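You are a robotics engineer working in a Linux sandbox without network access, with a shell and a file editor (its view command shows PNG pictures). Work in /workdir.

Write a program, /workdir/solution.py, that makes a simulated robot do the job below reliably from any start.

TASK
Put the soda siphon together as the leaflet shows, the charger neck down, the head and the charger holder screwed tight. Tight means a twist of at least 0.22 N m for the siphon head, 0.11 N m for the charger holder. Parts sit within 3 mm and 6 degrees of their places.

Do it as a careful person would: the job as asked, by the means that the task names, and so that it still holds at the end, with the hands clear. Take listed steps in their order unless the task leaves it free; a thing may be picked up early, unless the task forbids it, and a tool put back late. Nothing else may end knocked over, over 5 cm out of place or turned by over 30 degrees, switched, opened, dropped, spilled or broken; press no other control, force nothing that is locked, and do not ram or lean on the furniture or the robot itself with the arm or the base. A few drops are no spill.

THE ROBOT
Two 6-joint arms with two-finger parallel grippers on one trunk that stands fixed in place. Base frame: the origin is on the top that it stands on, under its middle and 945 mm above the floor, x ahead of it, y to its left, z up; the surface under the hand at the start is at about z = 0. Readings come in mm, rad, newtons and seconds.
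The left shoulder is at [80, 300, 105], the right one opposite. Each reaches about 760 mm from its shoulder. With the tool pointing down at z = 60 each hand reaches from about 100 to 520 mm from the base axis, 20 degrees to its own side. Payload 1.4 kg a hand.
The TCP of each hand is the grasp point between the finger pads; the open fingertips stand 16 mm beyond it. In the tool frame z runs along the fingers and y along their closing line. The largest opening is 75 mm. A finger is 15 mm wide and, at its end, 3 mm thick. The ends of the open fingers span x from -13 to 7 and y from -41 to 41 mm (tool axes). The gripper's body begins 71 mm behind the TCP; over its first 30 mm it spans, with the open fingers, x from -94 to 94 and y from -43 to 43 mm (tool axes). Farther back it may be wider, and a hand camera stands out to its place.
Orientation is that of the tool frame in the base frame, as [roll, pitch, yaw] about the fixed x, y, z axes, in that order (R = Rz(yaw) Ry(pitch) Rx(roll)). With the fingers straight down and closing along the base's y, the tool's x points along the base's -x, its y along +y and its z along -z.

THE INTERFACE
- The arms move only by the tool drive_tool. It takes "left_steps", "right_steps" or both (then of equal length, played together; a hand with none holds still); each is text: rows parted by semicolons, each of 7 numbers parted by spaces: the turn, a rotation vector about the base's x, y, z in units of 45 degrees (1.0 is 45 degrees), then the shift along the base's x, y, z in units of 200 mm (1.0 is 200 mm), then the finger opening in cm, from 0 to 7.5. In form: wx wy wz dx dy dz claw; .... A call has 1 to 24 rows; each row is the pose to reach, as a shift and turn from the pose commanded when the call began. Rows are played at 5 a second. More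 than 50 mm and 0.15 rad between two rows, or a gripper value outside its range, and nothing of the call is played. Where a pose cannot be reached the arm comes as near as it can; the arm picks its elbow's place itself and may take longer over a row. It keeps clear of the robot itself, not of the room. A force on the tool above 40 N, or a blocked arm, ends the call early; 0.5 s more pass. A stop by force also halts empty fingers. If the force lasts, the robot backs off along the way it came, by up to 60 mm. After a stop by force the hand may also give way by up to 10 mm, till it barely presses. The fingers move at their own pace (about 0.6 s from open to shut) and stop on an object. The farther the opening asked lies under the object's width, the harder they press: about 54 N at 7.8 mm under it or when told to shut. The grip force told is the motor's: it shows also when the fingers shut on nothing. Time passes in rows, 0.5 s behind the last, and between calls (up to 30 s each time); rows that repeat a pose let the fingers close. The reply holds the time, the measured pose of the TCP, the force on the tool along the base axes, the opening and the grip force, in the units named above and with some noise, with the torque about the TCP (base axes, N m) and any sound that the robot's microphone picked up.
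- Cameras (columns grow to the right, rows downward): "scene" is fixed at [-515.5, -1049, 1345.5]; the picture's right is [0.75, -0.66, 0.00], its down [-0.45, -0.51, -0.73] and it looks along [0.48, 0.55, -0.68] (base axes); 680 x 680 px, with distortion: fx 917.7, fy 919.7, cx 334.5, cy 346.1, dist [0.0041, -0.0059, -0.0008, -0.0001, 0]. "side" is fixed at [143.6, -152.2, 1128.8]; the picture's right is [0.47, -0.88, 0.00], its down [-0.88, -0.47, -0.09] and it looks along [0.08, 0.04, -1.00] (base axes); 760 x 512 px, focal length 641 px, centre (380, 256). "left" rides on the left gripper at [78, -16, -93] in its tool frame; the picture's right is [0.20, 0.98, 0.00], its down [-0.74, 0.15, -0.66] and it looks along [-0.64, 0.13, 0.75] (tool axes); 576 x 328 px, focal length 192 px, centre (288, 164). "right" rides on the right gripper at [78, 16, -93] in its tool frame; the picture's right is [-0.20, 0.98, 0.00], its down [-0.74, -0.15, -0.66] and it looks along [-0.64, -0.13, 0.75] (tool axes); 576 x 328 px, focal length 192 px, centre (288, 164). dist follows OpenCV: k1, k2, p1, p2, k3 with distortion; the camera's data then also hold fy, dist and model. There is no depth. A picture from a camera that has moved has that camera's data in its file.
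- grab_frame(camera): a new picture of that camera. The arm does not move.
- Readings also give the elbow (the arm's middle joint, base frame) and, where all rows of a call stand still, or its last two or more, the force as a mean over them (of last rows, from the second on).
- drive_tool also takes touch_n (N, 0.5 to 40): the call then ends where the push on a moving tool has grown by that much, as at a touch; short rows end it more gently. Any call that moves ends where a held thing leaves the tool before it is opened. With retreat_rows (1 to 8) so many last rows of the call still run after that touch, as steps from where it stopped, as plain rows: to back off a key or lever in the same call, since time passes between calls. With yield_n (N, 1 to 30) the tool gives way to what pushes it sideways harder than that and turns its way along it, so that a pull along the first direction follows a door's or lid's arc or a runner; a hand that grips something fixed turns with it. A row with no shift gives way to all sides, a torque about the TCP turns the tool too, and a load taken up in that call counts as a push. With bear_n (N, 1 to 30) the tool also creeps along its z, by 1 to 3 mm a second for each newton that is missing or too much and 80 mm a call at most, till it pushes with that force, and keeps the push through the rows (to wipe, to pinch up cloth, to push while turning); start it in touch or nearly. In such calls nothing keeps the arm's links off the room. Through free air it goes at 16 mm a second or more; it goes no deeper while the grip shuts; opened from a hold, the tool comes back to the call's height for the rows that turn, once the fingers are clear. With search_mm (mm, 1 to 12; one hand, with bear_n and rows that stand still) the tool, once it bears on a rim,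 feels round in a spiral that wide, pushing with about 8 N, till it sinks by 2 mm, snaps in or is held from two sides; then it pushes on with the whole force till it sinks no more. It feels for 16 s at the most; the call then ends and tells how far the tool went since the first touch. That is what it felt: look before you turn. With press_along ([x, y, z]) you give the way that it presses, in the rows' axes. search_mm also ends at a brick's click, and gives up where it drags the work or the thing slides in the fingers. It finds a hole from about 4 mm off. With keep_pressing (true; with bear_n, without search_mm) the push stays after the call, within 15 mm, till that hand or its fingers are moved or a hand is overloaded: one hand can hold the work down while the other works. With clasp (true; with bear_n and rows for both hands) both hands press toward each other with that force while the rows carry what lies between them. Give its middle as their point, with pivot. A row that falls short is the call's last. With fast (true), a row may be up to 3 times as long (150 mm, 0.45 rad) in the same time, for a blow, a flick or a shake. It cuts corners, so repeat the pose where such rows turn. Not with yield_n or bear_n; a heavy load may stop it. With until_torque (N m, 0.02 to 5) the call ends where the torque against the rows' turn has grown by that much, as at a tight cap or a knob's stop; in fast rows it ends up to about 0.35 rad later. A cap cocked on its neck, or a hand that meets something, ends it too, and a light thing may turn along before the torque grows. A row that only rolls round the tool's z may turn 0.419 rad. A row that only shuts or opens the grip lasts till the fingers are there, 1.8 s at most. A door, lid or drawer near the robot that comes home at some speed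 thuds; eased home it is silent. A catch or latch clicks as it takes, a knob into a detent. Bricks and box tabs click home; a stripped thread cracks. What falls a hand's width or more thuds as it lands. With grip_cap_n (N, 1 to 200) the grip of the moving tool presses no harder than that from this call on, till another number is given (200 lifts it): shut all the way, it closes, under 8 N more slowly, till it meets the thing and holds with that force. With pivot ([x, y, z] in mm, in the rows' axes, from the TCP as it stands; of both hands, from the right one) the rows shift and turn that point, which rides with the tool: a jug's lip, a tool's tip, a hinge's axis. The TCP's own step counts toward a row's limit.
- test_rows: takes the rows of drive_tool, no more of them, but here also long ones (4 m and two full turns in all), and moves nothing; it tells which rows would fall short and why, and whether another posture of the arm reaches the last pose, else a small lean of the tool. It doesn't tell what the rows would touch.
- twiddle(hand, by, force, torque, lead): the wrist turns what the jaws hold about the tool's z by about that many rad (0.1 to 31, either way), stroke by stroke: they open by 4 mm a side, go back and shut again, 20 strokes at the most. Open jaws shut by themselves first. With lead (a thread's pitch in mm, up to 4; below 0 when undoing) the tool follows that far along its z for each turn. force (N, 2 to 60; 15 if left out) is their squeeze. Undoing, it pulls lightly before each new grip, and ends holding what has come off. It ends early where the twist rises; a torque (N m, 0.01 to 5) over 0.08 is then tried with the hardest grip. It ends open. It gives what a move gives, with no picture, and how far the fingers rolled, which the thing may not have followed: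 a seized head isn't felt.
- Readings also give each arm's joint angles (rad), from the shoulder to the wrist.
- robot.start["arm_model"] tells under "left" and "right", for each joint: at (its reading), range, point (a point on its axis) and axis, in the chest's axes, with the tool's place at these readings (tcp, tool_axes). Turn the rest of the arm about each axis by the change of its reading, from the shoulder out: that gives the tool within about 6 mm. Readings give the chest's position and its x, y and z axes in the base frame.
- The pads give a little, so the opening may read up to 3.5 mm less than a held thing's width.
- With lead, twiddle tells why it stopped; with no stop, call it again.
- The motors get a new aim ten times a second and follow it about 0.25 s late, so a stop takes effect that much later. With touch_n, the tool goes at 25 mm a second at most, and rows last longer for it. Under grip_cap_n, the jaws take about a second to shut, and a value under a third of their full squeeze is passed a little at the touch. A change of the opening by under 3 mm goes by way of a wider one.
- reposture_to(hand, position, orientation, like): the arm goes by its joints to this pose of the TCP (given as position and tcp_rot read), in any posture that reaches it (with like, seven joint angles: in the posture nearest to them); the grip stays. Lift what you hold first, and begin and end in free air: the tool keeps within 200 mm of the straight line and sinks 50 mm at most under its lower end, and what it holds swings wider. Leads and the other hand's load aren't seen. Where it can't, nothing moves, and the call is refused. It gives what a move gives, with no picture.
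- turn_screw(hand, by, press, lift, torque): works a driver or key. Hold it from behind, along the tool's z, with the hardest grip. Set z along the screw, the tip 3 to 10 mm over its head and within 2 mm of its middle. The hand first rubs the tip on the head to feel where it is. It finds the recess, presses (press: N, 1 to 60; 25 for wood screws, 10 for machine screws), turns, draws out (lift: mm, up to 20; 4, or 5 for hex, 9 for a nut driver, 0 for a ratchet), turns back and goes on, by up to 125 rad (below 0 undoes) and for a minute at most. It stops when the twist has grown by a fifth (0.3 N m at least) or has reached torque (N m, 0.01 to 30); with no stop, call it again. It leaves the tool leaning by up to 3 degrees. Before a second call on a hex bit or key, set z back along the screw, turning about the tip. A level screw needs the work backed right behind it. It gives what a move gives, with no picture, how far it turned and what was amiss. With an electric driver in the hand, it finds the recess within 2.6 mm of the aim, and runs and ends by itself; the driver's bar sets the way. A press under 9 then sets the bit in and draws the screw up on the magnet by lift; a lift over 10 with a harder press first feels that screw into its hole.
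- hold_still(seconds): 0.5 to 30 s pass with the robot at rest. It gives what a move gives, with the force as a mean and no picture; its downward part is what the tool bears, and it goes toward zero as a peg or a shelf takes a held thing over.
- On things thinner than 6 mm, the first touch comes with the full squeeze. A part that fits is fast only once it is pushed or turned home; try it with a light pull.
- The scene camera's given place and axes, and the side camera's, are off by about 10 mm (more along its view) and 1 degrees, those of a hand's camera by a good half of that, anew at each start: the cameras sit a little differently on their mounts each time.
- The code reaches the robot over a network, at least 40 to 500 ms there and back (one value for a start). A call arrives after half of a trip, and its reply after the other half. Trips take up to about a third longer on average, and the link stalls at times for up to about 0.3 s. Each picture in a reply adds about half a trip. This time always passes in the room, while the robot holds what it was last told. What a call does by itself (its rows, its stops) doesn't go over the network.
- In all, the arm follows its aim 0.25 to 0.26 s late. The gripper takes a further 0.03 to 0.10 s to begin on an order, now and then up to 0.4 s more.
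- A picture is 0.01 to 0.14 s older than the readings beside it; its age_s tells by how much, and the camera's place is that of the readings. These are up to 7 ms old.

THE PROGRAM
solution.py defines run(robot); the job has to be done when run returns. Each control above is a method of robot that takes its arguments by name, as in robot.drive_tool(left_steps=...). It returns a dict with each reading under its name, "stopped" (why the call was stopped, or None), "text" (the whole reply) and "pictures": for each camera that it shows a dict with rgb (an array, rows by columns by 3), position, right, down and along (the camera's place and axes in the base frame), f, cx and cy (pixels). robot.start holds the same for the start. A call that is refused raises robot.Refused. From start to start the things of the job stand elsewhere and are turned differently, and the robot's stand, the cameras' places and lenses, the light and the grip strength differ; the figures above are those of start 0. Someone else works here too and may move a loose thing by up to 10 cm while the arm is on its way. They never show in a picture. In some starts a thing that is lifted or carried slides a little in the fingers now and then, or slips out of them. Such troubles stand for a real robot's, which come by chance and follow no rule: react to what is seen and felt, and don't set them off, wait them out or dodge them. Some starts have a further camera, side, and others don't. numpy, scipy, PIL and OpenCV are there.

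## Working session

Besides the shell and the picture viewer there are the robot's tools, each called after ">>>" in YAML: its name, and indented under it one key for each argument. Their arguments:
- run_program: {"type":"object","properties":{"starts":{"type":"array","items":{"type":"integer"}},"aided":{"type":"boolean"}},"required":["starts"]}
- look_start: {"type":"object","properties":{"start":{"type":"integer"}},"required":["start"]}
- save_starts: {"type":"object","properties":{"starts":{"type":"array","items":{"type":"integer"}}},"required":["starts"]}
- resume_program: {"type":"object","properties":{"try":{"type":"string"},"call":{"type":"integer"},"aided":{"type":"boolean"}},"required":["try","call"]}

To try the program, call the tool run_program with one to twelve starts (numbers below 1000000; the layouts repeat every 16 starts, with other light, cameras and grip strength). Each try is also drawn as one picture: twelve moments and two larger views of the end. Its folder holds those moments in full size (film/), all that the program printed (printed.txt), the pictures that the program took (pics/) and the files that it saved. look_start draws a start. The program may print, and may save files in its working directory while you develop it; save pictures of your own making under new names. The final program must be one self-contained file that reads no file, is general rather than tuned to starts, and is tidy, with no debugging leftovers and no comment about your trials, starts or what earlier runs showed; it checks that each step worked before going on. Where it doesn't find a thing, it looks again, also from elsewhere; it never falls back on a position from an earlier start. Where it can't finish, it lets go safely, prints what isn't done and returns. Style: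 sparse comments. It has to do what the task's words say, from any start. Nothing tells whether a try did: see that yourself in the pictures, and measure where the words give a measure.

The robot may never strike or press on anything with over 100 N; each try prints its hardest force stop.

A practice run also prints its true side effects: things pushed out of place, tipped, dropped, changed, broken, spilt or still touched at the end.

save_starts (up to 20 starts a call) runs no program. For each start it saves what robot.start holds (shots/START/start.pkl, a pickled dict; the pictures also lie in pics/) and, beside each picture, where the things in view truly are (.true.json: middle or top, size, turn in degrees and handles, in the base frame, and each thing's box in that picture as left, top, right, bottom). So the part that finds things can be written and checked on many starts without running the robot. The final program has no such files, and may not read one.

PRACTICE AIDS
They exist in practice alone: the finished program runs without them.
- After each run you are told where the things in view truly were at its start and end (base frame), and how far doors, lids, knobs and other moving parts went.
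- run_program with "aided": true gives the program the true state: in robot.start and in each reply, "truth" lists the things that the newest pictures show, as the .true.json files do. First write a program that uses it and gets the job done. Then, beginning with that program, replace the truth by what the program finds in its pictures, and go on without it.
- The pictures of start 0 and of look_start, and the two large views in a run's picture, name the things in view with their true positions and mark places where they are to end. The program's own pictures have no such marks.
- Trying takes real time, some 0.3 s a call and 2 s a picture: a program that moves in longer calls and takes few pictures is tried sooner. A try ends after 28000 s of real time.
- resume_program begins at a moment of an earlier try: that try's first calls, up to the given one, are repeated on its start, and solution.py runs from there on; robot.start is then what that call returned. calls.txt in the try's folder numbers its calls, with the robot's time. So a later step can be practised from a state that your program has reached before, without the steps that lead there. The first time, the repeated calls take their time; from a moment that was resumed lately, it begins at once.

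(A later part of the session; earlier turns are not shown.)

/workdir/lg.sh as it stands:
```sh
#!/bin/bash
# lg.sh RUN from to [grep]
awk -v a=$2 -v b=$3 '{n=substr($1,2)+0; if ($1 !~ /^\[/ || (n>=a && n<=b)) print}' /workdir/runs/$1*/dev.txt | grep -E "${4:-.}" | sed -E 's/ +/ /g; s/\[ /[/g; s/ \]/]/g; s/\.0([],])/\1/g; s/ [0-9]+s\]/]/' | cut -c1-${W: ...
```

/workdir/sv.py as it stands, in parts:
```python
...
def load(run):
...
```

```bash
cd /workdir && python3 - <<'E'
import pickle,numpy as np
np.set_printoptions(precision=3,suppress=True,linewidth=200)
for run,ids in (('015_start187',(48,49,93,94,95,129,205)),('015_start177',(221,222,223))):
    f=open(f'runs/{run}/calls.pkl','rb')
    for i in range(max(ids)+1):
        n,k,r=pickle.load(f)
        if i in ids and n=='drive_tool': print(run,i,np.array(r['left_joint angles']),[l[55:] for l in r['text'].split('\n') if 'reach' in l])
E
./lg.sh 015_start187 83 97 | cut -c1-170;  ./lg.sh 015_start177 219 226 | cut -c1-170; ./lg.sh 015_start181 36 57 | grep drive | cut -c1-170
```

```text
015_start187 49 [ 0.801 -0.054  0.     1.487  1.532  1.431  0.197] ['n: row 3 (row 3: joint 4 at its end (1 is at the shoulder); short by 10.0 mm and 0.035 rad)']
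015_start187 93 [ 0.801 -0.016  0.     1.784  0.679  1.625  0.019] []
015_start187 94 [ 0.798 -0.016  0.     1.784  0.684  1.625  0.014] ["n: row 1 (row 1: the arm can't take that pose from this posture; short by 0.0 mm and 0.087 rad)"]
015_start187 95 [ 0.803 -0.002  0.     1.536  0.92   1.628  0.016] []
015_start187 129 [-0.459 -0.084  0.     1.419  1.525  1.136  0.574] ['n: row 10 (row 10: joint 4 at its end (1 is at the shoulder); short by 3.0 mm and 0.052 rad)']
015_start187 205 [-0.37  -0.335  0.     1.676  1.527  1.229  0.791] ['n: row 12 (row 12: joint 4 at its end (1 is at the shoulder); short by 7.0 mm and 0.052 rad)']
015_start177 221 [1.141 0.07  0.    1.216 1.524 2.381 1.019] ['n: row 11 (row 11: joint 4 at its end (1 is at the shoulder); short by 5.0 mm and 0.07 rad)']
015_start177 223 [1.073 0.012 0.    1.454 1.33  2.372 0.946] []
[83] see l bottle True q0.78 n114 sh [4.7 -1.5 -0.4] rot [-1.8 -5.5 -0.] est [274.7 203.3 113.8] [-0.8 0.3] true [259, 215, 112] 3
[83] >> put_down left [335. 0. 0.] [0. 0. 1.] t=299
[84] drive l 22 d [74.2 -193.9 8.1] w22 P [340.9 33.1 192.7] F [-0.7 1.6 -7.6] Tz -0.06 -0.01 g 34.1 57.2 
[85] see l bottle True q0.85 n115 sh [0.7 -0.6 -0.1] rot [-0.7 -1.2 0.] est [343.1 3.8 120.4] [-0.6 0.4] true [334, 19, 116] 1
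[86] drive l 3 d [-3.5 -2.3 -21.8] w1 P [338. 33.7 168.7] F [1.5 0.2 -6.2] Tz -0.04 0.0 g 34.1 57.0 
[87] drive l 2 d [-3.2 -3.8 4.1] w0 P [333.6 30.1 170.6] F [-0.2 0.8 -8.3] Tz -0.02 0.03 g 34.1 57.3 
[88] drive l 1 d [0.1 -0.9 2.7] w0 P [334.2 29.1 173.1] F [-0.6 -0.2 -7.9] Tz 0.02 -0.02 g 34.1 56.9 
[89] see l bottle True q0.86 n115 sh [-0. 0. -0.] rot [-0.1 -0.4 -0.] est [335.6 0.2 100.3] [-0.2 -0.1] true [327, 15, 96] 2
[90] drive l 2 d [-0.4 0.2 -13.9] w0 P [336.5 28.3 167.9] F [0.4 0.6 -6.2] Tz -0.01 -0.02 g 34.2 57.1 
[91] drive l 2 d [-1.6 0.3 -5.1] w1 P [335.7 27.9 167.5] F [0.4 -0.2 -4.3] Tz -0.04 -0.01 g 34.2 56.2 
[92] drive l 2 d [-1.4 0.8 -4.8] w1 P [336.1 27.9 167.3] F [-0.9 1.1 -4.] Tz -0.02 0.0 g 34.2 57.0 
[93] drive l 1 d [-1.4 0.9 -4.6] w1 P [335.9 27.7 167.2] F [-2.1 2.9 -5.5] Tz -0.03 0.04 g 34.2 56.7 
[93] >> let_go left t=315
[94] drive l 2 d [0. 0. 0.] w0 P [336.2 29. 166.8] F [-0.9 0. -0.1] Tz 0.02 0.03 g 63.1 0.1 SND left hand out of reach, approached as far as the arm can: row 1 (row 1: th
[95] drive l 3 d [-16.5 16.8 45.8] w0 P [330.9 32.4 224.7] F [-0.8 1.4 -2.9] Tz -0.02 0.0 g 63.1 0.1 
[95] << let_go bottle
[96] see l bottle True q0.80 n102 sh [-3.8 9. 2.8] rot [-0.7 0.3 -0.] est [339.3 0.2 90.] [0. 0.2] true [328, 16, 90] 0
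[97] drive l 10 d [-69.1 304.8 57.3] w46 P [260.2 334.8 286.8] F [0.4 -1. 0.2] Tz 0.03 0.02 g 75.2 0.0 
[97] >> pick left sleeve 57/35 az23 t=322
[97] >> approach left sleeve 57/35 az23 t=322
[219] drive r 2 d [0. 0. 0.] w0 {'grip_cap_n': 40} P [297. 50.7 135.5] F [-0.2 2.1 0.5] Tz -0.01 0.02 g 56.8 40.3 
[220] see r bottle True q0.73 n223 sh [-0.4 -0.6 -0.4] rot [-0.4 0.6 0.] est [309.7 50.3 89.8] [0.3 -0.] true [300, 53, 90] 0
[220] >> approach left bottle 241/55 az7 t=491
[221] drive l 11 d [0. -263.2 -6.9] w14 P [273.2 61.7 283.] F [0.7 0.7 0.5] Tz -0.03 -0.02 g 53.1 0.0 SND left hand out of reach, approached as far as the arm can: row 11
[222] see l bottle True q0.56 n108 sh [-0.4 1.7 -1.9] rot [-0.8 0.8 0.] est [308.9 52. 89.7] [0.4 0.2] true [300, 53, 90] 0
[223] drive l 6 d [20.4 11.3 -38.1] w2 P [290.8 73. 243.2] F [0.4 -2.4 2.2] Tz -0.02 -0.01 g 53.1 0.0 
[224] drive l 1 d [0.8 -1.8 0.5] w1 P [292.6 72.5 244.] F [-0.9 0.3 1.1] Tz 0.02 0.02 g 53.1 0.0 
[225] drive l 1 d [-0.3 -1.2 -0.4] w0 P [293. 71.8 243.4] F [-0.2 -0.8 0.9] Tz -0.03 0.01 g 53.1 0.0 
[226] drive l 1 d [-0.7 -0.7 0.4] w0 P [292.8 71.5 243.4] F [0. 1.3 -0.5] Tz 0.01 0.0 g 53.1 0.0 
[36] drive l 1 d [0.6 0.1 0.4] w0 P [173. -58.3 185.] F [-0.8 0.6 0.] Tz 0.02 0.0 g 63.1 0.0 
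[38] drive l 2 d [0. 0. 0.] w0 {'grip_cap_n': 200} P [173.4 -58.7 185.2] F [-0.5 0.3 0.3] Tz 0.0 0.03 g 34.2 54.7 
[40] drive l 5 d [0.1 0.4 39.2] w0 P [170.7 -45.7 200.5] F [-1. 2. -8.3] Tz -0.01 0.03 g 34.3 54.2 
[41] drive l 3 d [2.1 -8.2 12.9] w4 P [172.8 -52.9 208.2] F [-0.1 0. -8.1] Tz -0.03 -0.01 g 34.3 54.2 
[43] drive l 10 d [116.8 85. 8.3] w22 P [284.9 29.3 219.2] F [0.2 -1.1 -6.9] Tz 0.04 -0.01 g 34.3 54.2 
[45] drive l 4 d [1.1 -0. -23.6] w1 P [285.2 29.3 195.] F [-0.7 -1.6 -5.9] Tz 0.05 -0.01 g 34.3 54.6 
[46] drive l 1 d [2.8 1. -0.2] w0 P [287.4 31. 195.4] F [-0.2 -0.2 -6.9] Tz -0.02 0.0 g 34.3 54.1 
[47] drive l 1 d [1.6 -0.1 -0.3] w0 P [288.5 31.3 195.3] F [-2.9 1.9 -9.6] Tz 0.08 -0.01 g 34.3 54.8 
[48] drive l 1 d [0.8 -0.3 -0.2] w0 P [288.8 31.5 195.4] F [-1.2 0.7 -6.9] Tz 0.07 -0.02 g 34.3 55.1 
[50] drive l 2 d [0.7 -0.6 -15.3] w0 P [291.9 29.4 182.9] F [-0.2 -1.7 -2.2] Tz 0.0 0.02 g 34.3 54.3 
[51] drive l 1 d [-1.6 0.6 -1.9] w0 P [290.9 30.1 183.2] F [1. -0.7 -3.7] Tz 0.01 0.04 g 34.2 53.9 
[52] drive l 1 d [-1.2 0.1 -2.2] w1 P [290.2 29.3 182.8] F [0.8 -0.5 -3.2] Tz 0.0 -0.01 g 34.2 54.9 
[53] drive l 1 d [-0.2 0.9 -2.1] w1 P [290.7 29.7 182.7] F [-0.3 0.6 -5.3] Tz -0.01 -0.03 g 34.2 54.1 
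[54] drive l 2 d [0. 0. 0.] w0 P [297.3 21.1 194.3] F [-0.5 0.1 0.] Tz 0.02 0.02 g 62.5 0.0 
[55] drive l 3 d [-5.1 7.2 58.] w4 P [293.3 26.4 254.7] F [0.3 1. -0.9] Tz 0.0 0.0 g 62.5 0.0 
[57] drive l 11 d [-14.7 307.6 52.1] w53 P [278. 334.8 308.4] F [-0.2 -1.4 -2.2] Tz 0.08 -0.01 g 75.3 0.2 
```

```bash
cd /workdir && cat v/rp.txt; ps aux | grep rp.py | head -3; wc -l src/*.py; cat src/a_geom.py
```

```text
The measuring sleeve is in place.
The riser tube is in place.
The siphon head is in place.
The charger is in place.
The charger holder is in place.
015_start178 done 449
measuring sleeve: the bottle did not stay where it was put
The measuring sleeve is in place.
The riser tube is in place.
The siphon head is in place.
The charger is in place.
charger holder: the charger holder does not go in
charger holder: the right arm cannot reach
charger holder: the right arm cannot reach
charger holder: the right arm cannot reach
charger holder: the right arm cannot reach
charger holder: the right arm cannot reach
charger holder: the right arm cannot reach
charger holder: the right arm cannot reach
Not done: charger holder (giving up on the charger holder).
015_start177 done 513
The measuring sleeve is in place.
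The riser tube is in place.
The siphon head is in place.
The charger is in place.
The charger holder is in place.
015_start179 done 478
The measuring sleeve is in place.
The riser tube is in place.
The siphon head is in place.
The charger is in place.
The charger holder is in place.
015_start181 done 464
The measuring sleeve is in place.
The riser tube is in place.
siphon head: the siphon head is not where it was
siphon head: the siphon head does not sit right
The siphon head is in place.
The charger is in place.
The charger holder is in place.
015_start180 done 513
agent     4704  0.0  0.1   5260  4120 ?        S    03:17   0:00 sh -c ls runs | grep ^015_ | xargs -P2 -n1 python3 rp.py /workdir/v/sol015.py
agent     4715  0.0  0.0   3528  2412 ?        S    03:17   0:00 xargs -P2 -n1 python3 rp.py /workdir/v/sol015.py
  204 src/a_geom.py
  375 src/b_vision.py
  270 src/c_world.py
  217 src/d_motion.py
  164 src/e_search.py
  228 src/f_handle.py
  375 src/g_job.py
 1833 total
"""Assemble a soda siphon with two arms: sleeve, riser tube, head, charger, holder.

Lengths are in mm, angles in rad. A round part's pose is the middle of its lower end and its axis.
"""
from collections import namedtuple
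from contextlib import contextmanager, suppress
from dataclasses import dataclass, field, replace
from functools import cache, cached_property, lru_cache

import cv2
import numpy as np
from numpy.lib.stride_tricks import sliding_window_view
from scipy.spatial.transform import Rotation

UP = np.array([0.0, 0.0, 1.0])
DEG = np.pi / 180


class Trouble(Exception):
    """A step did not work out."""


@contextmanager
def suppose(thing, **changes):
    """Let a thing's attributes be other than they are, for planning."""
    kept = {name: getattr(thing, name) for name in changes}
    vars(thing).update(changes)
    try:
        yield
    finally:
        vars(thing).update(kept)


def norm(v):
    return np.sqrt(np.square(v).sum(-1))


def unit(v):
    v = np.asarray(v, float)
    return v / (norm(v)[..., None] + 1e-12)


def dot(a, b):
    return (a * b).sum(-1)


def across(v, axis):
    return v - dot(v, axis)[..., None] * axis


def skew(v):
    return np.array([[0, -v[2], v[1]], [v[2], 0, -v[0]], [-v[1], v[0], 0]])


def turn(rotvec):
    return Rotation.from_rotvec(np.reshape(rotvec, (-1, 3))).as_matrix().reshape(np.shape(rotvec) + (3,))


def rotvec(R):
    return Rotation.from_matrix(R).as_rotvec()


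def swing(a, b):
    """The shortest turn that takes direction a to b, as a rotation vector."""
    c = np.cross(a, b)
    return unit(c) * np.arctan2(norm(c), dot(a, b))[..., None]


def level(azimuth):
    return np.stack([np.cos(azimuth), np.sin(azimuth), 0 * azimuth], -1)


def bearing(v):
    return np.arctan2(v[..., 1], v[..., 0])


def slanted(ahead, tilt, axis=UP):
    """Tool axes that point down `axis`, raised by `tilt` toward `ahead`, the jaws across both."""
    c, s = (np.asarray(f(tilt))[..., None] for f in (np.cos, np.sin))
    x, z = -ahead * c - axis * s, ahead * s - axis * c
    return np.stack([x, np.cross(z, x), z], -1)


def basis(axis, side):
    side = unit(across(np.asarray(side, float), axis))
    return np.stack([axis, side, np.cross(axis, side)], -1)


def grid(*axes):
    return np.stack(np.meshgrid(*axes, indexing='ij'), -1).reshape(-1, len(axes))


def span(limit, step):
    n = int(limit / step + 0.5)
    return np.arange(-n, n + 1) * float(step)


# ---------------------------------------------------------------- the arm's build

ARM_BASE = np.array([60.0, 300.0, 0.0])
SHOULDER_OUT, SHOULDER_UP, UPPER_ARM, FOREARM, FOREARM_RISE = 20.0, 105.1, 264.0, 245.0, 60.0
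WRIST, HAND, CRANK = 74.0, 166.3, 44.0
JOINT_LOW = np.array([-2.583, -1.536, 0.035, -1.536, 0.035, -2.059])
JOINT_HIGH = np.array([3.019, 2.059, 3.054, 1.536, 3.107, 2.059])
FULL_OPEN = 75.0


def links(q, side):
    """Joint centres, tool place and tool axes for joint angles q (..., 6); the right arm mirrors the left."""
    out = level(-q[..., 0])
    normal = np.cross(UP, out)

    def pitched(a):
        return out * np.sin(a)[..., None] + UP * np.cos(a)[..., None]

    fore, wrist = q[..., 1] + q[..., 2], q[..., 1] + q[..., 2] + q[..., 3]
    shoulder = ARM_BASE + SHOULDER_OUT * out + SHOULDER_UP * UP
    elbow = shoulder + UPPER_ARM * pitched(q[..., 1])
    crook = elbow + FOREARM_RISE * pitched(fore - np.pi / 2)
    pitch = crook + FOREARM * pitched(fore)
    u, v = pitched(wrist), pitched(wrist - np.pi / 2)
    yaw = pitch + WRIST * u
    s5, c5, s6, c6 = (f(q[..., i])[..., None] for i in (4, 5) for f in (np.sin, np.cos))
    z, y = u * s5 - normal * c5, normal * s5 + u * c5
    x, y = -v * c6 - y * s6, y * c6 - v * s6
    mirror = np.array([1, side, 1])
    joints = np.stack([shoulder, elbow, crook + 45 * pitched(fore), pitch, yaw + 60 * v, yaw], -2) * mirror
    return joints, (yaw + HAND * z + CRANK * x) * mirror, np.stack([x, y * side, z], -1) * mirror[:, None]


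def forward(q, side):
    return links(q, side)[1:]


def inverse(p, R, side):
    """Joint angles for tool poses, and how far they stay inside the arm's range (below 0: out of reach)."""
    mirror = np.array([1, side, 1])
    x, z = R[..., 0] * mirror, R[..., 2] * mirror
    yaw = p * mirror - HAND * z - CRANK * x - ARM_BASE
    x, z = np.broadcast_to(x, yaw.shape), np.broadcast_to(z, yaw.shape)
    q1 = -bearing(yaw)
    out = level(-q1)
    normal = np.cross(UP, out)
    q5 = np.arccos(np.clip(-dot(z, normal), -1, 1))
    wrist = np.arctan2(dot(z, out), z[..., 2]) % (2 * np.pi)
    r = dot(yaw, out) - SHOULDER_OUT - WRIST * np.sin(wrist)
    h = yaw[..., 2] - SHOULDER_UP - WRIST * np.cos(wrist)
    reach, fore = np.hypot(r, h), np.hypot(FOREARM, FOREARM_RISE)
    bend = np.arccos(np.clip((reach ** 2 - UPPER_ARM ** 2 - fore ** 2) / (2 * UPPER_ARM * fore), -1, 1))
    q2 = np.arctan2(r, h) - np.arctan2(fore * np.sin(bend), UPPER_ARM + fore * np.cos(bend))
    q3 = bend + np.arctan2(FOREARM_RISE, FOREARM)
    v = -out * np.cos(wrist)[..., None] + UP * np.sin(wrist)[..., None]
    q6 = np.arctan2(-dot(x, np.cross(v, z)), -dot(x, v))
    q = np.stack([q1, q2, q3, wrist - q2 - q3, q5, q6], -1)
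    room = np.minimum(q - JOINT_LOW, JOINT_HIGH - q).min(-1)
    return q, np.minimum(room, np.minimum(bend - 0.3, np.sin(q5) - 0.25))


def jacobian(q, side):
    """Shift and turn of the tool for each joint (6 by 6)."""
    p, R = forward(q + np.vstack([np.zeros(6), 1e-5 * np.eye(6)]), side)
    return np.hstack([p[1:] - p[0], rotvec(R[1:] @ R[0].T)]).T / 1e-5


def beads(a, b, n):
    return np.linspace(np.array(a, float), np.array(b, float), n)


def hand_balls(opening, side):
    """Balls (x, y, z, radius) that cover gripper, camera and, last, the fingers, in tool axes."""
    body = [(x, y, -85, 19) for x in (-76, -44, -10) for y in (-46, -16, 16, 46)]
    body += [(-44, 0, z, 36) for z in (-112, -140)]
    body += list(beads((5, -8 * side, -125, 9), (64, -15 * side, -106, 9), 5)) + [(84, -17 * side, -100, 19)]
    finger = [(-35, 14, -57, 17), (-5, 15, -55, 17), (-24, 6, -30, 11), (-2, 8, -30, 12),
              (-10, 3, -10, 8), (2, 4, -10, 8), (-4, 2, 4, 6), (3, 2, 11, 5)]
    return np.array(body + [(x, s * (y + opening / 2), z, r) for x, y, z, r in finger for s in (1, -1)])


UPPER_BALLS, LINK_BALLS, FINGER_BALLS = 6, 14, 16


def arm_balls(q, side, opening, load=None):
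    """Middles (..., n, 3) and radii of balls that cover the arm and what it carries."""
    joints, p, R = links(q, side)
    t = np.linspace(0, 1, UPPER_BALLS)[:, None]
    upper = joints[..., :1, :] * (1 - t) + joints[..., 1:2, :] * t
    fore = joints[..., 2:3, :] * (1 - t) + joints[..., 3:4, :] * t
    hand = hand_balls(opening, side)
    if load is not None:
        hand = np.vstack([hand, load])
    middles = p[..., None, :] + hand[:, :3] @ np.swapaxes(R, -1, -2)
    radii = np.r_[50, 44, 42, 42, 50, 56, 52, 42, 38, 38, 40, 48, 42, 44, hand[:, 3]]
    return np.concatenate([upper, fore, joints[..., 4:, :], middles], -2), radii


def corner_gap(r, h):
    return np.hypot(np.maximum(r, 0), np.maximum(h, 0)) + np.minimum(np.maximum(r, h), 0)


def ball_gap(X, balls):
    squared = dot(X, X)[..., None] - 2 * X @ balls[:, :3].T + dot(balls[:, :3], balls[:, :3])
    return (np.sqrt(np.abs(squared)) - balls[:, 3]).min(-1)
```

```bash
cd /workdir && cat src/b_vision.py
```

```text
# ---------------------------------------------------------------- round parts in pictures

class Shape:
    """A solid of revolution: (radius, height) from the bottom up, the heights of its creases, its top holes."""

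    def __init__(self, profile, creases=(), holes=()):
        self.profile = np.array(profile, float)
        self.creases, self.holes = tuple(creases), tuple(holes)
        self.radius, self.height = self.profile.max(0)

    def radius_at(self, z):
        heights = np.maximum.accumulate(self.profile[:, 1]) + 1e-6 * np.arange(len(self.profile))
        return np.interp(z, heights, self.profile[:, 0], left=-99, right=-99)

    def gap(self, r, z):
        """About the distance of points (radius, height) from the surface; below 0 inside."""
        a, b = self.profile[:-1], self.profile[1:]
        r, z = r[..., None], z[..., None]
        h = np.maximum(a[:, 1] - z, z - b[:, 1])
        return corner_gap(r - np.maximum(a[:, 0], b[:, 0]), h).min(-1)

    def topped(self, part, z):
        """This shape with another one set into or onto it, its lower end at height z."""
        upper = part.profile + [0, z]
        if part.profile[0, 0] > self.radius_at(z + 1):
            joint = [self.profile[self.profile[:, 1] < z], [(self.radius_at(z - 0.01), z)], upper]
        else:
            joint = [self.profile, [(part.radius_at(self.height - z - 1), self.height)],
                     upper[upper[:, 1] > self.height - 0.01]]
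        profile = np.vstack(joint)
        profile = profile[np.r_[True, norm(np.diff(profile, axis=0)) > 0.05]]
        return Shape(profile, self.creases + tuple(c + z for c in part.creases), part.holes)

    def lying(self, azimuth):
        """Pose on its side, its middle over the origin and its top toward `azimuth`."""
        slopes = span(0.2, 0.002)[:, None]
        heights = (self.profile[:, 0] * np.cos(slopes) - (self.profile[:, 1] - self.height / 2) * np.sin(slopes)).max(1)
        axis = unit(level(azimuth) + UP * np.tan(slopes[heights.argmin()]))
        return UP * heights.min() - axis * self.height / 2, axis

    @lru_cache(3000)
    def outline(self, out, up, step):
        """Visible edge points and their tangents for an eye `out` along x from the axis and `up` above the bottom."""
        P = np.vstack([[0, self.profile[0, 1]], self.profile, [0, self.height]])
        d = np.diff(P, axis=0)
        length = norm(d)
        nr, nz = d[:, 1] / length, -d[:, 0] / length
        cos = (P[:-1, 0] - nz * (up - P[:-1, 1]) / np.maximum(nr, 1e-9)) / out
        points, tangents = [np.zeros((0, 3))], [np.zeros((0, 3))]
        for k in np.flatnonzero((nr > 1e-3) & (np.abs(cos) < 1)):
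            n = max(1, round(length[k] / step))
            rz = P[k] + ((np.arange(n) + 0.5) / n)[:, None] * d[k]
            for sign in (1, -1):
                lift = np.array([[cos[k], sign * np.sqrt(1 - cos[k] ** 2), 0], UP])
                points.append(rz @ lift)
                tangents.append(np.tile(d[k] @ lift / length[k], (n, 1)))
        rings = [(*P[k], k) for k in range(1, len(P) - 1)]
        if up > self.height + 0.15 * out:
            rings += [(r, self.height, 0) for r in self.holes]
        for r, z, k in rings:
            n = max(8, int(2 * np.pi * r / step))
            a = (np.arange(n) + 0.5) * 2 * np.pi / n
            if k:
                below, above = (nr[j] * (out * np.cos(a) - r) + nz[j] * (up - z) > 0 for j in (k - 1, k))
                convex = d[k - 1, 0] * d[k, 1] > d[k - 1, 1] * d[k, 0]
                crease = any(abs(z - c) < 0.01 for c in self.creases)
                a = a[((below ^ above) & convex) | (below & above & crease)]
            points.append(r * level(a) + z * UP)
            tangents.append(level(a + np.pi / 2))
        X, T = np.vstack(points), np.vstack(tangents)
        ray = X[:, None] + unit([out, 0, up] - X)[:, None] * np.geomspace(1.5, 2.5 * self.radius + 20, 14)[:, None]
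        seen = (np.hypot(ray[..., 0], ray[..., 1]) > self.radius_at(ray[..., 2]) - 0.3).all(1)
        return X[seen], T[seen]


BOTTLE = Shape([(42, 0), (42, 5), (40, 9.5), (29.1, 9.7), (29, 138.4), (28.2, 145.3), (26.9, 149.9), (23.7, 156.3),
                (20.7, 160.4), (17.4, 164.7), (17.3, 178), (16.2, 180)], [9.7], [12.3])
SLEEVE = Shape([(11, 0), (11, 50.7), (15.8, 50.7), (15.8, 59)], [50.7, 59], [4.8])
RISER = Shape([(3.5, 0), (3.5, 160.8), (14.3, 160.8), (14.3, 170)])
HEAD = Shape([(23.3, 0), (23.3, 27), (22.4, 36), (21.5, 41.6), (19.2, 45.5), (16.5, 48.6), (12.5, 48.6), (12.5, 64)],
             [48.6], [9.4])
CHARGER = Shape([(4, 0), (4, 8), (9, 16), (9, 60), (8.1, 62.9), (6.1, 64.5)])
HOLDER = Shape([(16.7, 0), (16.7, 55), (16, 58.4), (14.6, 61.3), (9.8, 63.8), (4, 65)])
HEAD_WITH_LEVER = Shape([(23, 0), (23, 8), (55, 8), (55, 45), (20, 45), (17, 49), (13, 49), (13, 64)])
WHOLE = (-1, 999)

FINGER = np.array([(7.7, 0, 15.7), (-6.8, 0, 11.9), (-48.1, 0, -45), (7.4, 1.95, 17.35), (7.7, 7.3, -12.95),
                   (7.8, 22, -48), (8, 29, -60), (8, 0, -72), (8, 29, -72), (-60, 0, -70)])
FINGER_EDGES = [(0, 1, 3), (1, 2, 14), (3, 4, 7), (4, 5, 10)]
HOUSING = grid((-80, 12), (-60, 60), (-66, -110))


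def finger_corners(opening):
    return [(FINGER + [0, opening / 2, 0]) * [1, s, 1] for s in (1, -1)]


DIRECTIONS, SLIDE = 12, 12
TINTS = np.array([[1 / 3, 1 / 3, 1 / 3], [1, -1, 0], [0, 1, -1]]).T


@cache
def slides(reach):
    return grid(span(reach, 1), span(reach, 1))


def in_sight(eye, X, balls, solids):
    """Which lines from `eye` to X miss all balls and solids."""
    ray, length = unit(X - eye), norm(X - eye)[:, None]
    to = balls[:, :3] - eye[..., None, :]
    t = dot(ray[:, None], to)
    clear = ~((dot(to, to) - t ** 2 < balls[:, 3] ** 2) & (t > 0) & (t < length)).any(1)
    for solid in solids:
        middle, size = solid.bounds()
        t = dot(middle - eye, ray)[:, None]
        near = np.flatnonzero(norm(eye + t * ray - middle) < size)
        t = np.clip(t + np.linspace(-size, size, 40), 0, length - 3)[near]
        clear[near] &= solid.gap(X[near, None] + (t - length[near])[..., None] * ray[near, None]).min(1) > 0.7
    return clear


class View:
    """One picture with its camera: `eye` is its place, the rows of R are right, down and along."""

    def __init__(self, picture):
        self.eye = np.array(picture['position'], float)
        self.R = turn(rotvec(np.array([picture[k] for k in ('right', 'down', 'along')], float)))
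        self.focal = np.array([picture['f'], picture.get('fy', picture['f'])])
        self.centre = np.array([picture['cx'], picture['cy']]) - 0.5
        self.rgb = cv2.GaussianBlur(np.asarray(picture['rgb'], np.float32) + 12, (0, 0), 0.7)
        self.free = np.ones(self.rgb.shape[:2], np.float32)
        self.balls, self.solids, self.white = np.zeros((0, 4)), [], None

    def pixels(self, X):
        local = (X - self.eye) @ self.R.T
        return local[..., :2] / np.maximum(local[..., 2:], 1) * self.focal + self.centre

    def ground(self, uv, z):
        """Where pixels' rays meet the level plane at height z; far off where they miss it."""
        ray = np.c_[(uv - self.centre) / self.focal, np.ones(len(uv))] @ self.R
        t = (z - self.eye[2]) / ray[:, 2:]
        return self.eye + ray * np.where(t > 0, t, 1e4)

    def normals(self, X, T):
        d = unit(self.pixels(X + 0.01 * T) - self.pixels(X))
        return np.stack([-d[..., 1], d[..., 0]], -1)

    def cover(self, X):
        hull = cv2.convexHull(np.round(self.pixels(X)).astype(np.int32))
        cv2.fillConvexPoly(self.free, hull, 0)
        cv2.polylines(self.free, [hull], True, 0, 4)

    @staticmethod
    def read(image, uv):
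        flat = uv.reshape(len(uv), -1, 2).astype(np.float32)
        parts = [cv2.remap(image, flat[i:i + 30000], None, cv2.INTER_LINEAR) for i in range(0, len(flat), 30000)]
        return np.concatenate(parts).reshape(uv.shape[:-1] + image.shape[2:])

    def open_at(self, uv):
        inside = ((uv > 2) & (uv < np.array(self.free.shape[::-1]) - 3)).all(-1)
        return inside & (self.read(self.free, uv) > 0.99)

    def likeness(self, rgb, colour):
        """Near 1 for that colour: brightness and two hues beside the counter's, then their spreads."""
        tint = np.log(np.maximum(rgb, 1) / self.white) @ TINTS
        return np.exp(-(norm((tint - colour[0]) / colour[1]) / 1.5) ** 4)

    def unblocked(self, X):
        return in_sight(self.eye, X, self.balls, self.solids)

    @cached_property
    def edge_maps(self):
        """For each edge direction: near 1 on a clear edge, about 0 in clutter. The last map is `free`."""
        soft = np.log(cv2.GaussianBlur(self.rgb, (0, 0), 0.8))
        gx, gy = (cv2.Sobel(soft, -1, i, 1 - i) / 8 for i in (1, 0))
        xx, xy, yy, maps = dot(gx, gx), dot(gx, gy), dot(gy, gy), []
        for c, s, _ in level(np.arange(DIRECTIONS) * np.pi / DIRECTIONS).tolist():
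            a = np.abs(xx * c * c + 2 * xy * c * s + yy * s * s)
            a, b = np.sqrt(a), np.sqrt(np.abs(xx + yy - a))
            maps.append((a - b) / (a + b + 0.03) * self.free)
        return np.pad(maps + [self.free], ((0, 0), (2 * SLIDE,) * 2, (2 * SLIDE,) * 2))

    def sweep(self, uv, n, reach):
        """How well edge points fit the picture when slid by up to `reach` whole pixels: slides and scores."""
        windows = sliding_window_view(self.edge_maps, (2 * reach + 1,) * 2, (1, 2))
        direction = np.round(bearing(n) / np.pi * DIRECTIONS).astype(int) % DIRECTIONS
        u, v = np.clip(np.round(uv).astype(int) + 2 * SLIDE - reach, 0, np.array(windows.shape[2:0:-1]) - 1).T
        score = windows[direction, v, u].sum(0) / (windows[-1, v, u].sum(0) + 0.1 * len(uv) + 5)
        return slides(reach), score.T.ravel()

    def nearest_edges(self, uv, n, reach):
        """Offset along n to the likeliest edge within `reach` pixels, and its weight."""
        offsets = span(reach + 1, 0.5)
        line = uv[:, None] + offsets[:, None] * n[:, None]
        strip = sum(self.read(self.rgb, line + k * n[:, None, ::-1] * [1, -1]) for k in (-1, 0, 1)) / 3
        g = norm((strip[:, 2:] - strip[:, :-2]) / (strip.mean(1, keepdims=True) + 1))
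        before, mid, after, offsets = g[:, :-2], g[:, 1:-1], g[:, 2:], offsets[2:-2]
        merit = ((mid >= before) & (mid > after)) * mid / (mid + 0.06) * np.exp(-(offsets / reach) ** 2)
        i = merit.argmax(1)
        a, b, c, merit = (v[np.arange(len(i)), i] for v in (before, mid, after, merit))
        fine = 0.25 * np.clip((a - c) / np.minimum(a - 2 * b + c, -1e-9), -1, 1)
        return offsets[i] + fine, (merit > 0) * b ** 2 / (b ** 2 + 0.04 ** 2)

    def edge_points(self, shape, p, axis, heights=WHOLE, grain=1.0):
        up = (self.eye - p) @ axis
        out = self.eye - p - up * axis
        R = np.array([unit(out), skew(axis) @ unit(out), axis])
        out, up = max(round(norm(out) / grain), 1) * grain, round(up / grain) * grain
        reach = np.hypot(out, up - (max(heights[0], 0) + min(heights[1], shape.height)) / 2)
        X, T = shape.outline(out, up, 2.5 * reach / self.focal[0])
        keep = (X[:, 2] > heights[0]) & (X[:, 2] < heights[1])
        return X[keep] @ R + p, T[keep] @ R

    def visible(self, X, T):
        keep = ((X - self.eye) @ self.R[2] > 20) & self.unblocked(X)
        if len(X):
            keep &= self.open_at(self.pixels(X))
        return X[keep], T[keep]


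@dataclass
class Sight:
    """A rigid model matched to a picture: turned by R about `pivot`, then shifted."""
    pivot: np.ndarray
    shift: np.ndarray = field(default_factory=lambda: np.zeros(3))
    R: np.ndarray = field(default_factory=lambda: np.eye(3))
    quality = merit = count = reach = girth = 0
    info = prior = p = axis = rest = None

    def moved(self, X):
        return (X - self.pivot) @ self.R.T + self.pivot + self.shift

    def at(self, z):
        return self.p + z * self.axis


def refine(view, model, sight, prior, reaches=(4, 3, 2, 2, 1.5, 1.5)):
    """Pull a model onto the picture's edges. `model(sight)` gives its edge points and tangents."""
    sight.prior = prior
    for reach in reaches:
        X, T = view.visible(*model(sight))
        if len(X) < 10:
            sight.quality = 0
            break
        n, local = view.normals(X, T), (X - view.eye) @ view.R.T
        offset, weight = view.nearest_edges(view.pixels(X), n, reach)
        g = n * view.focal / local[:, 2:]
        g = np.c_[g, -dot(g, local[:, :2]) / local[:, 2]] @ view.R
        A = np.c_[g, np.cross(X - sight.pivot - sight.shift, g)]
        state, step = np.r_[sight.shift, rotvec(sight.R)], np.zeros(6)
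        for _ in range(5):
            miss = offset - A @ step
            w = weight / (1 + (miss / (0.25 * reach + 0.1)) ** 2) ** 2 * min(3, 300 / len(X))
            sight.info = A.T @ (A * w[:, None])
            step = np.linalg.solve(sight.info + prior, A.T @ (w * offset) - prior @ state)
        sight.shift, sight.R = sight.shift + step[:3], turn(step[3:]) @ sight.R
        sight.quality, sight.count = float(np.mean(weight * np.exp(-(miss / 0.7) ** 2))), len(X)
    return sight


def match(view, model, pivot, doubt, lean_doubt, tries=3):
    """Search round a model's expected pose, which is uncertain by `doubt` mm and `lean_doubt` rad."""
    X, T = model(Sight(pivot))
    keep = view.unblocked(X)
    X, T = X[keep], T[keep]
    ray, depth = unit(pivot - view.eye), (pivot - view.eye) @ view.R[2]
    if len(X) < 10 or depth < 30:
        return Sight(pivot)
    X, T = X[::len(X) // 100 + 1], T[::len(X) // 100 + 1]
    n, pixel = view.normals(X, T), depth / view.focal[0]
    size = np.clip(np.ptp(view.pixels(X), axis=0).max() / 2, 5, 90)
    reach = int(min(SLIDE, 2.5 * doubt / pixel + 1))
    tiles = span(2.4 * doubt, (2 * reach + 1) * pixel)
    places = grid(tiles, tiles, span(2 * doubt, max(2.0 / size * depth, doubt / 2))) @ [view.R[0], view.R[1], ray]
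    found = []
    for roll in span(2 * lean_doubt, max(3.0 / size, lean_doubt)):
        R = turn(roll * ray)
        for place in places[(norm(places) < 2.6 * doubt) & (places @ view.R[2] > -0.6 * depth)]:
            slide, score = view.sweep(view.pixels((X - pivot) @ R.T + pivot + place), n, reach)
            best = np.argsort(-score)[:12]
            shifts = place + slide[best] @ view.R[:2] * (depth + place @ view.R[2]) / view.focal[0]
            score = score[best] - 0.01 * (dot(shifts, shifts) / doubt ** 2 + (roll / lean_doubt) ** 2)
            found += zip(score, shifts, [R] * 12)
    prior = np.diag([doubt ** -2.0] * 3 + [lean_doubt ** -2.0] * 3)
    starts, sights = [], []
    for _, shift, R in sorted(found, key=lambda f: -f[0])[:500]:
        if len(starts) < tries and all(norm(across(shift - s, ray)) > 2.5 * pixel or norm(shift - s) > 3 / size * depth
                                       for s in starts):
            starts.append(shift)
            sights.append(refine(view, model, Sight(pivot, shift, R), prior))
    return max(sights, key=lambda s: s.quality * s.count / (s.count + 15) - 0.005 * dot(s.shift, s.shift) / doubt ** 2)


def find_round(view, shape, p, axis, doubt, lean_doubt, heights=WHOLE):
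    def model(sight):
        return view.edge_points(shape, sight.moved(p), sight.R @ axis, heights)

    X, _ = view.visible(*view.edge_points(shape, p, axis, heights))
    pivot = p + axis * (np.mean((X - p) @ axis) if len(X) else shape.height / 2)
    sight = match(view, model, pivot, doubt, lean_doubt)
    sight.p, sight.axis = sight.moved(p), sight.R @ axis
    sight.girth = np.median(norm(across(X - p, axis))) if len(X) else 1
    return sight


def colour_match(view, part, sight):
    """The share of a sighted part that has the part's colour."""
    z = np.linspace(*part.coloured, 5)[:, None, None]
    side = unit(np.cross(sight.axis, sight.pivot - view.eye)) * np.array([[-0.6], [0], [0.6]])
    X = (sight.at(z) + side * part.shape.radius_at(z)).reshape(-1, 3)
    X = view.visible(X, X)[0]
    return view.likeness(view.read(view.rgb, view.pixels(X)), part.colour).mean() if len(X) > 2 else 0.5


def scan(view, part, rests, within, tries=4):
    """Sightings of a part that rests in one of the poses `rests`, shifted over the counter to places `within`."""
    tint = cv2.dilate(cv2.blur(view.likeness(view.rgb, part.colour), (3, 3)), np.ones((5, 5))) * view.free
    tile, mark = 2 * SLIDE + 1, np.mean(part.coloured)
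    corners = grid(*(np.linspace(0, n - tile, n // tile + 1).astype(int) for n in tint.shape[::-1]))
    tint = sliding_window_view(tint, (tile, tile))[corners[:, 1], corners[:, 0]].swapaxes(1, 2).reshape(len(corners), -1)
    tiles, tint = corners[tint.max(1) > 0.5] + SLIDE, tint[tint.max(1) > 0.5]
    found = []
    for foot, axis, heights in rests:
        X = view.ground(tiles, foot[2] + mark * axis[2])
        near = np.flatnonzero((norm(X - view.eye) < 650) & within(X))
        for i in near[view.unblocked(X[near])]:
            E, T = view.edge_points(part.shape, X[i] - mark * axis, axis, heights, grain=20)
            E, T = E[::len(E) // 70 + 1], T[::len(E) // 70 + 1]
            slide, score = view.sweep(view.pixels(E), view.normals(E, T), SLIDE)
            j = (score * tint[i]).argmax()
            found.append((score[j] * tint[i, j], view.ground(tiles[i] + slide[j:j + 1], X[i, 2])[0], axis, heights))
    sights = []
    for _, middle, axis, heights in sorted(found, key=lambda f: -f[0])[:tries]:
        p, doubt = middle - mark * axis, 0.025 * norm(middle - view.eye)
        sight = refine(view, lambda s: view.edge_points(part.shape, s.moved(p), s.R @ axis, heights),
                       Sight(middle), np.diag([doubt ** -2.0] * 3 + [(4 * DEG) ** -2] * 3))
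        sight.p, sight.axis, sight.rest = sight.moved(p), sight.R @ axis, (p, axis, heights)
        sight.merit = sight.quality * sight.count / (sight.count + 12) * min(1, 2 * colour_match(view, part, sight))
        sight.reach = norm(middle - view.eye)
        sights.append(sight)
    return sights


def frame_score(view, corners, places, slack):
    """How well a rectangle's edges fit the picture at each place (x, y, turn), within `slack` pixels."""
    sides = np.roll(corners, -1, 0) - corners
    X = (corners[:, None] + np.linspace(0.05, 0.95, 10)[:, None] * sides[:, None]).reshape(-1, 3)
    R = np.swapaxes(turn(places[:, 2:] * UP), 1, 2)
    X, T = X @ R + places[:, None] * [1, 1, 0], np.repeat(unit(sides), 10, 0) @ R
    maps = np.array([cv2.dilate(m, np.ones((2 * slack + 1,) * 2)) - cv2.blur(np.abs(m), (25, 25))
                     for m in view.edge_maps[:-1]]) * view.edge_maps[-1]
    direction = np.round(bearing(view.normals(X, T)) / np.pi * DIRECTIONS).astype(int) % DIRECTIONS
    u, v = np.moveaxis(np.clip(view.pixels(X) + 2 * SLIDE + 0.5, 0, np.array(maps.shape[:0:-1]) - 1).astype(int), -1, 0)
    return (maps[direction, v, u] * ((X - view.eye) @ view.R[2] > 50)).sum(1)


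def finger_outline(opening):
    X, T = [], []
    for corners in finger_corners(opening):
        for a, b, n in FINGER_EDGES:
            X.append(corners[a] + np.linspace(0.12, 0.88, n)[:, None] * (corners[b] - corners[a]))
            T.append(np.tile(unit(corners[b] - corners[a]), (n, 1)))
    return np.vstack(X), np.vstack(T)


def find_fingers(view):
    """Match the open fingers in a view whose camera is given in tool axes."""
    X, T = finger_outline(FULL_OPEN)
    n, shifts = view.normals(X, T), grid(span(11, 1), span(11, 1), span(22, 2)) @ view.R
    u, v = np.moveaxis(np.round(view.pixels(X + shifts[:, None])).astype(int) + 2 * SLIDE, -1, 0)
    score = view.edge_maps[np.round(bearing(n) / np.pi * DIRECTIONS).astype(int) % DIRECTIONS, v, u].mean(1)
    sight = Sight(view.eye, shifts[score.argmax()])
    prior = np.diag([8.0 ** -2] * 3 + [(0.5 * DEG) ** -2] * 3)
    return refine(view, lambda s: (s.moved(X), T @ s.R.T), sight, prior)
```

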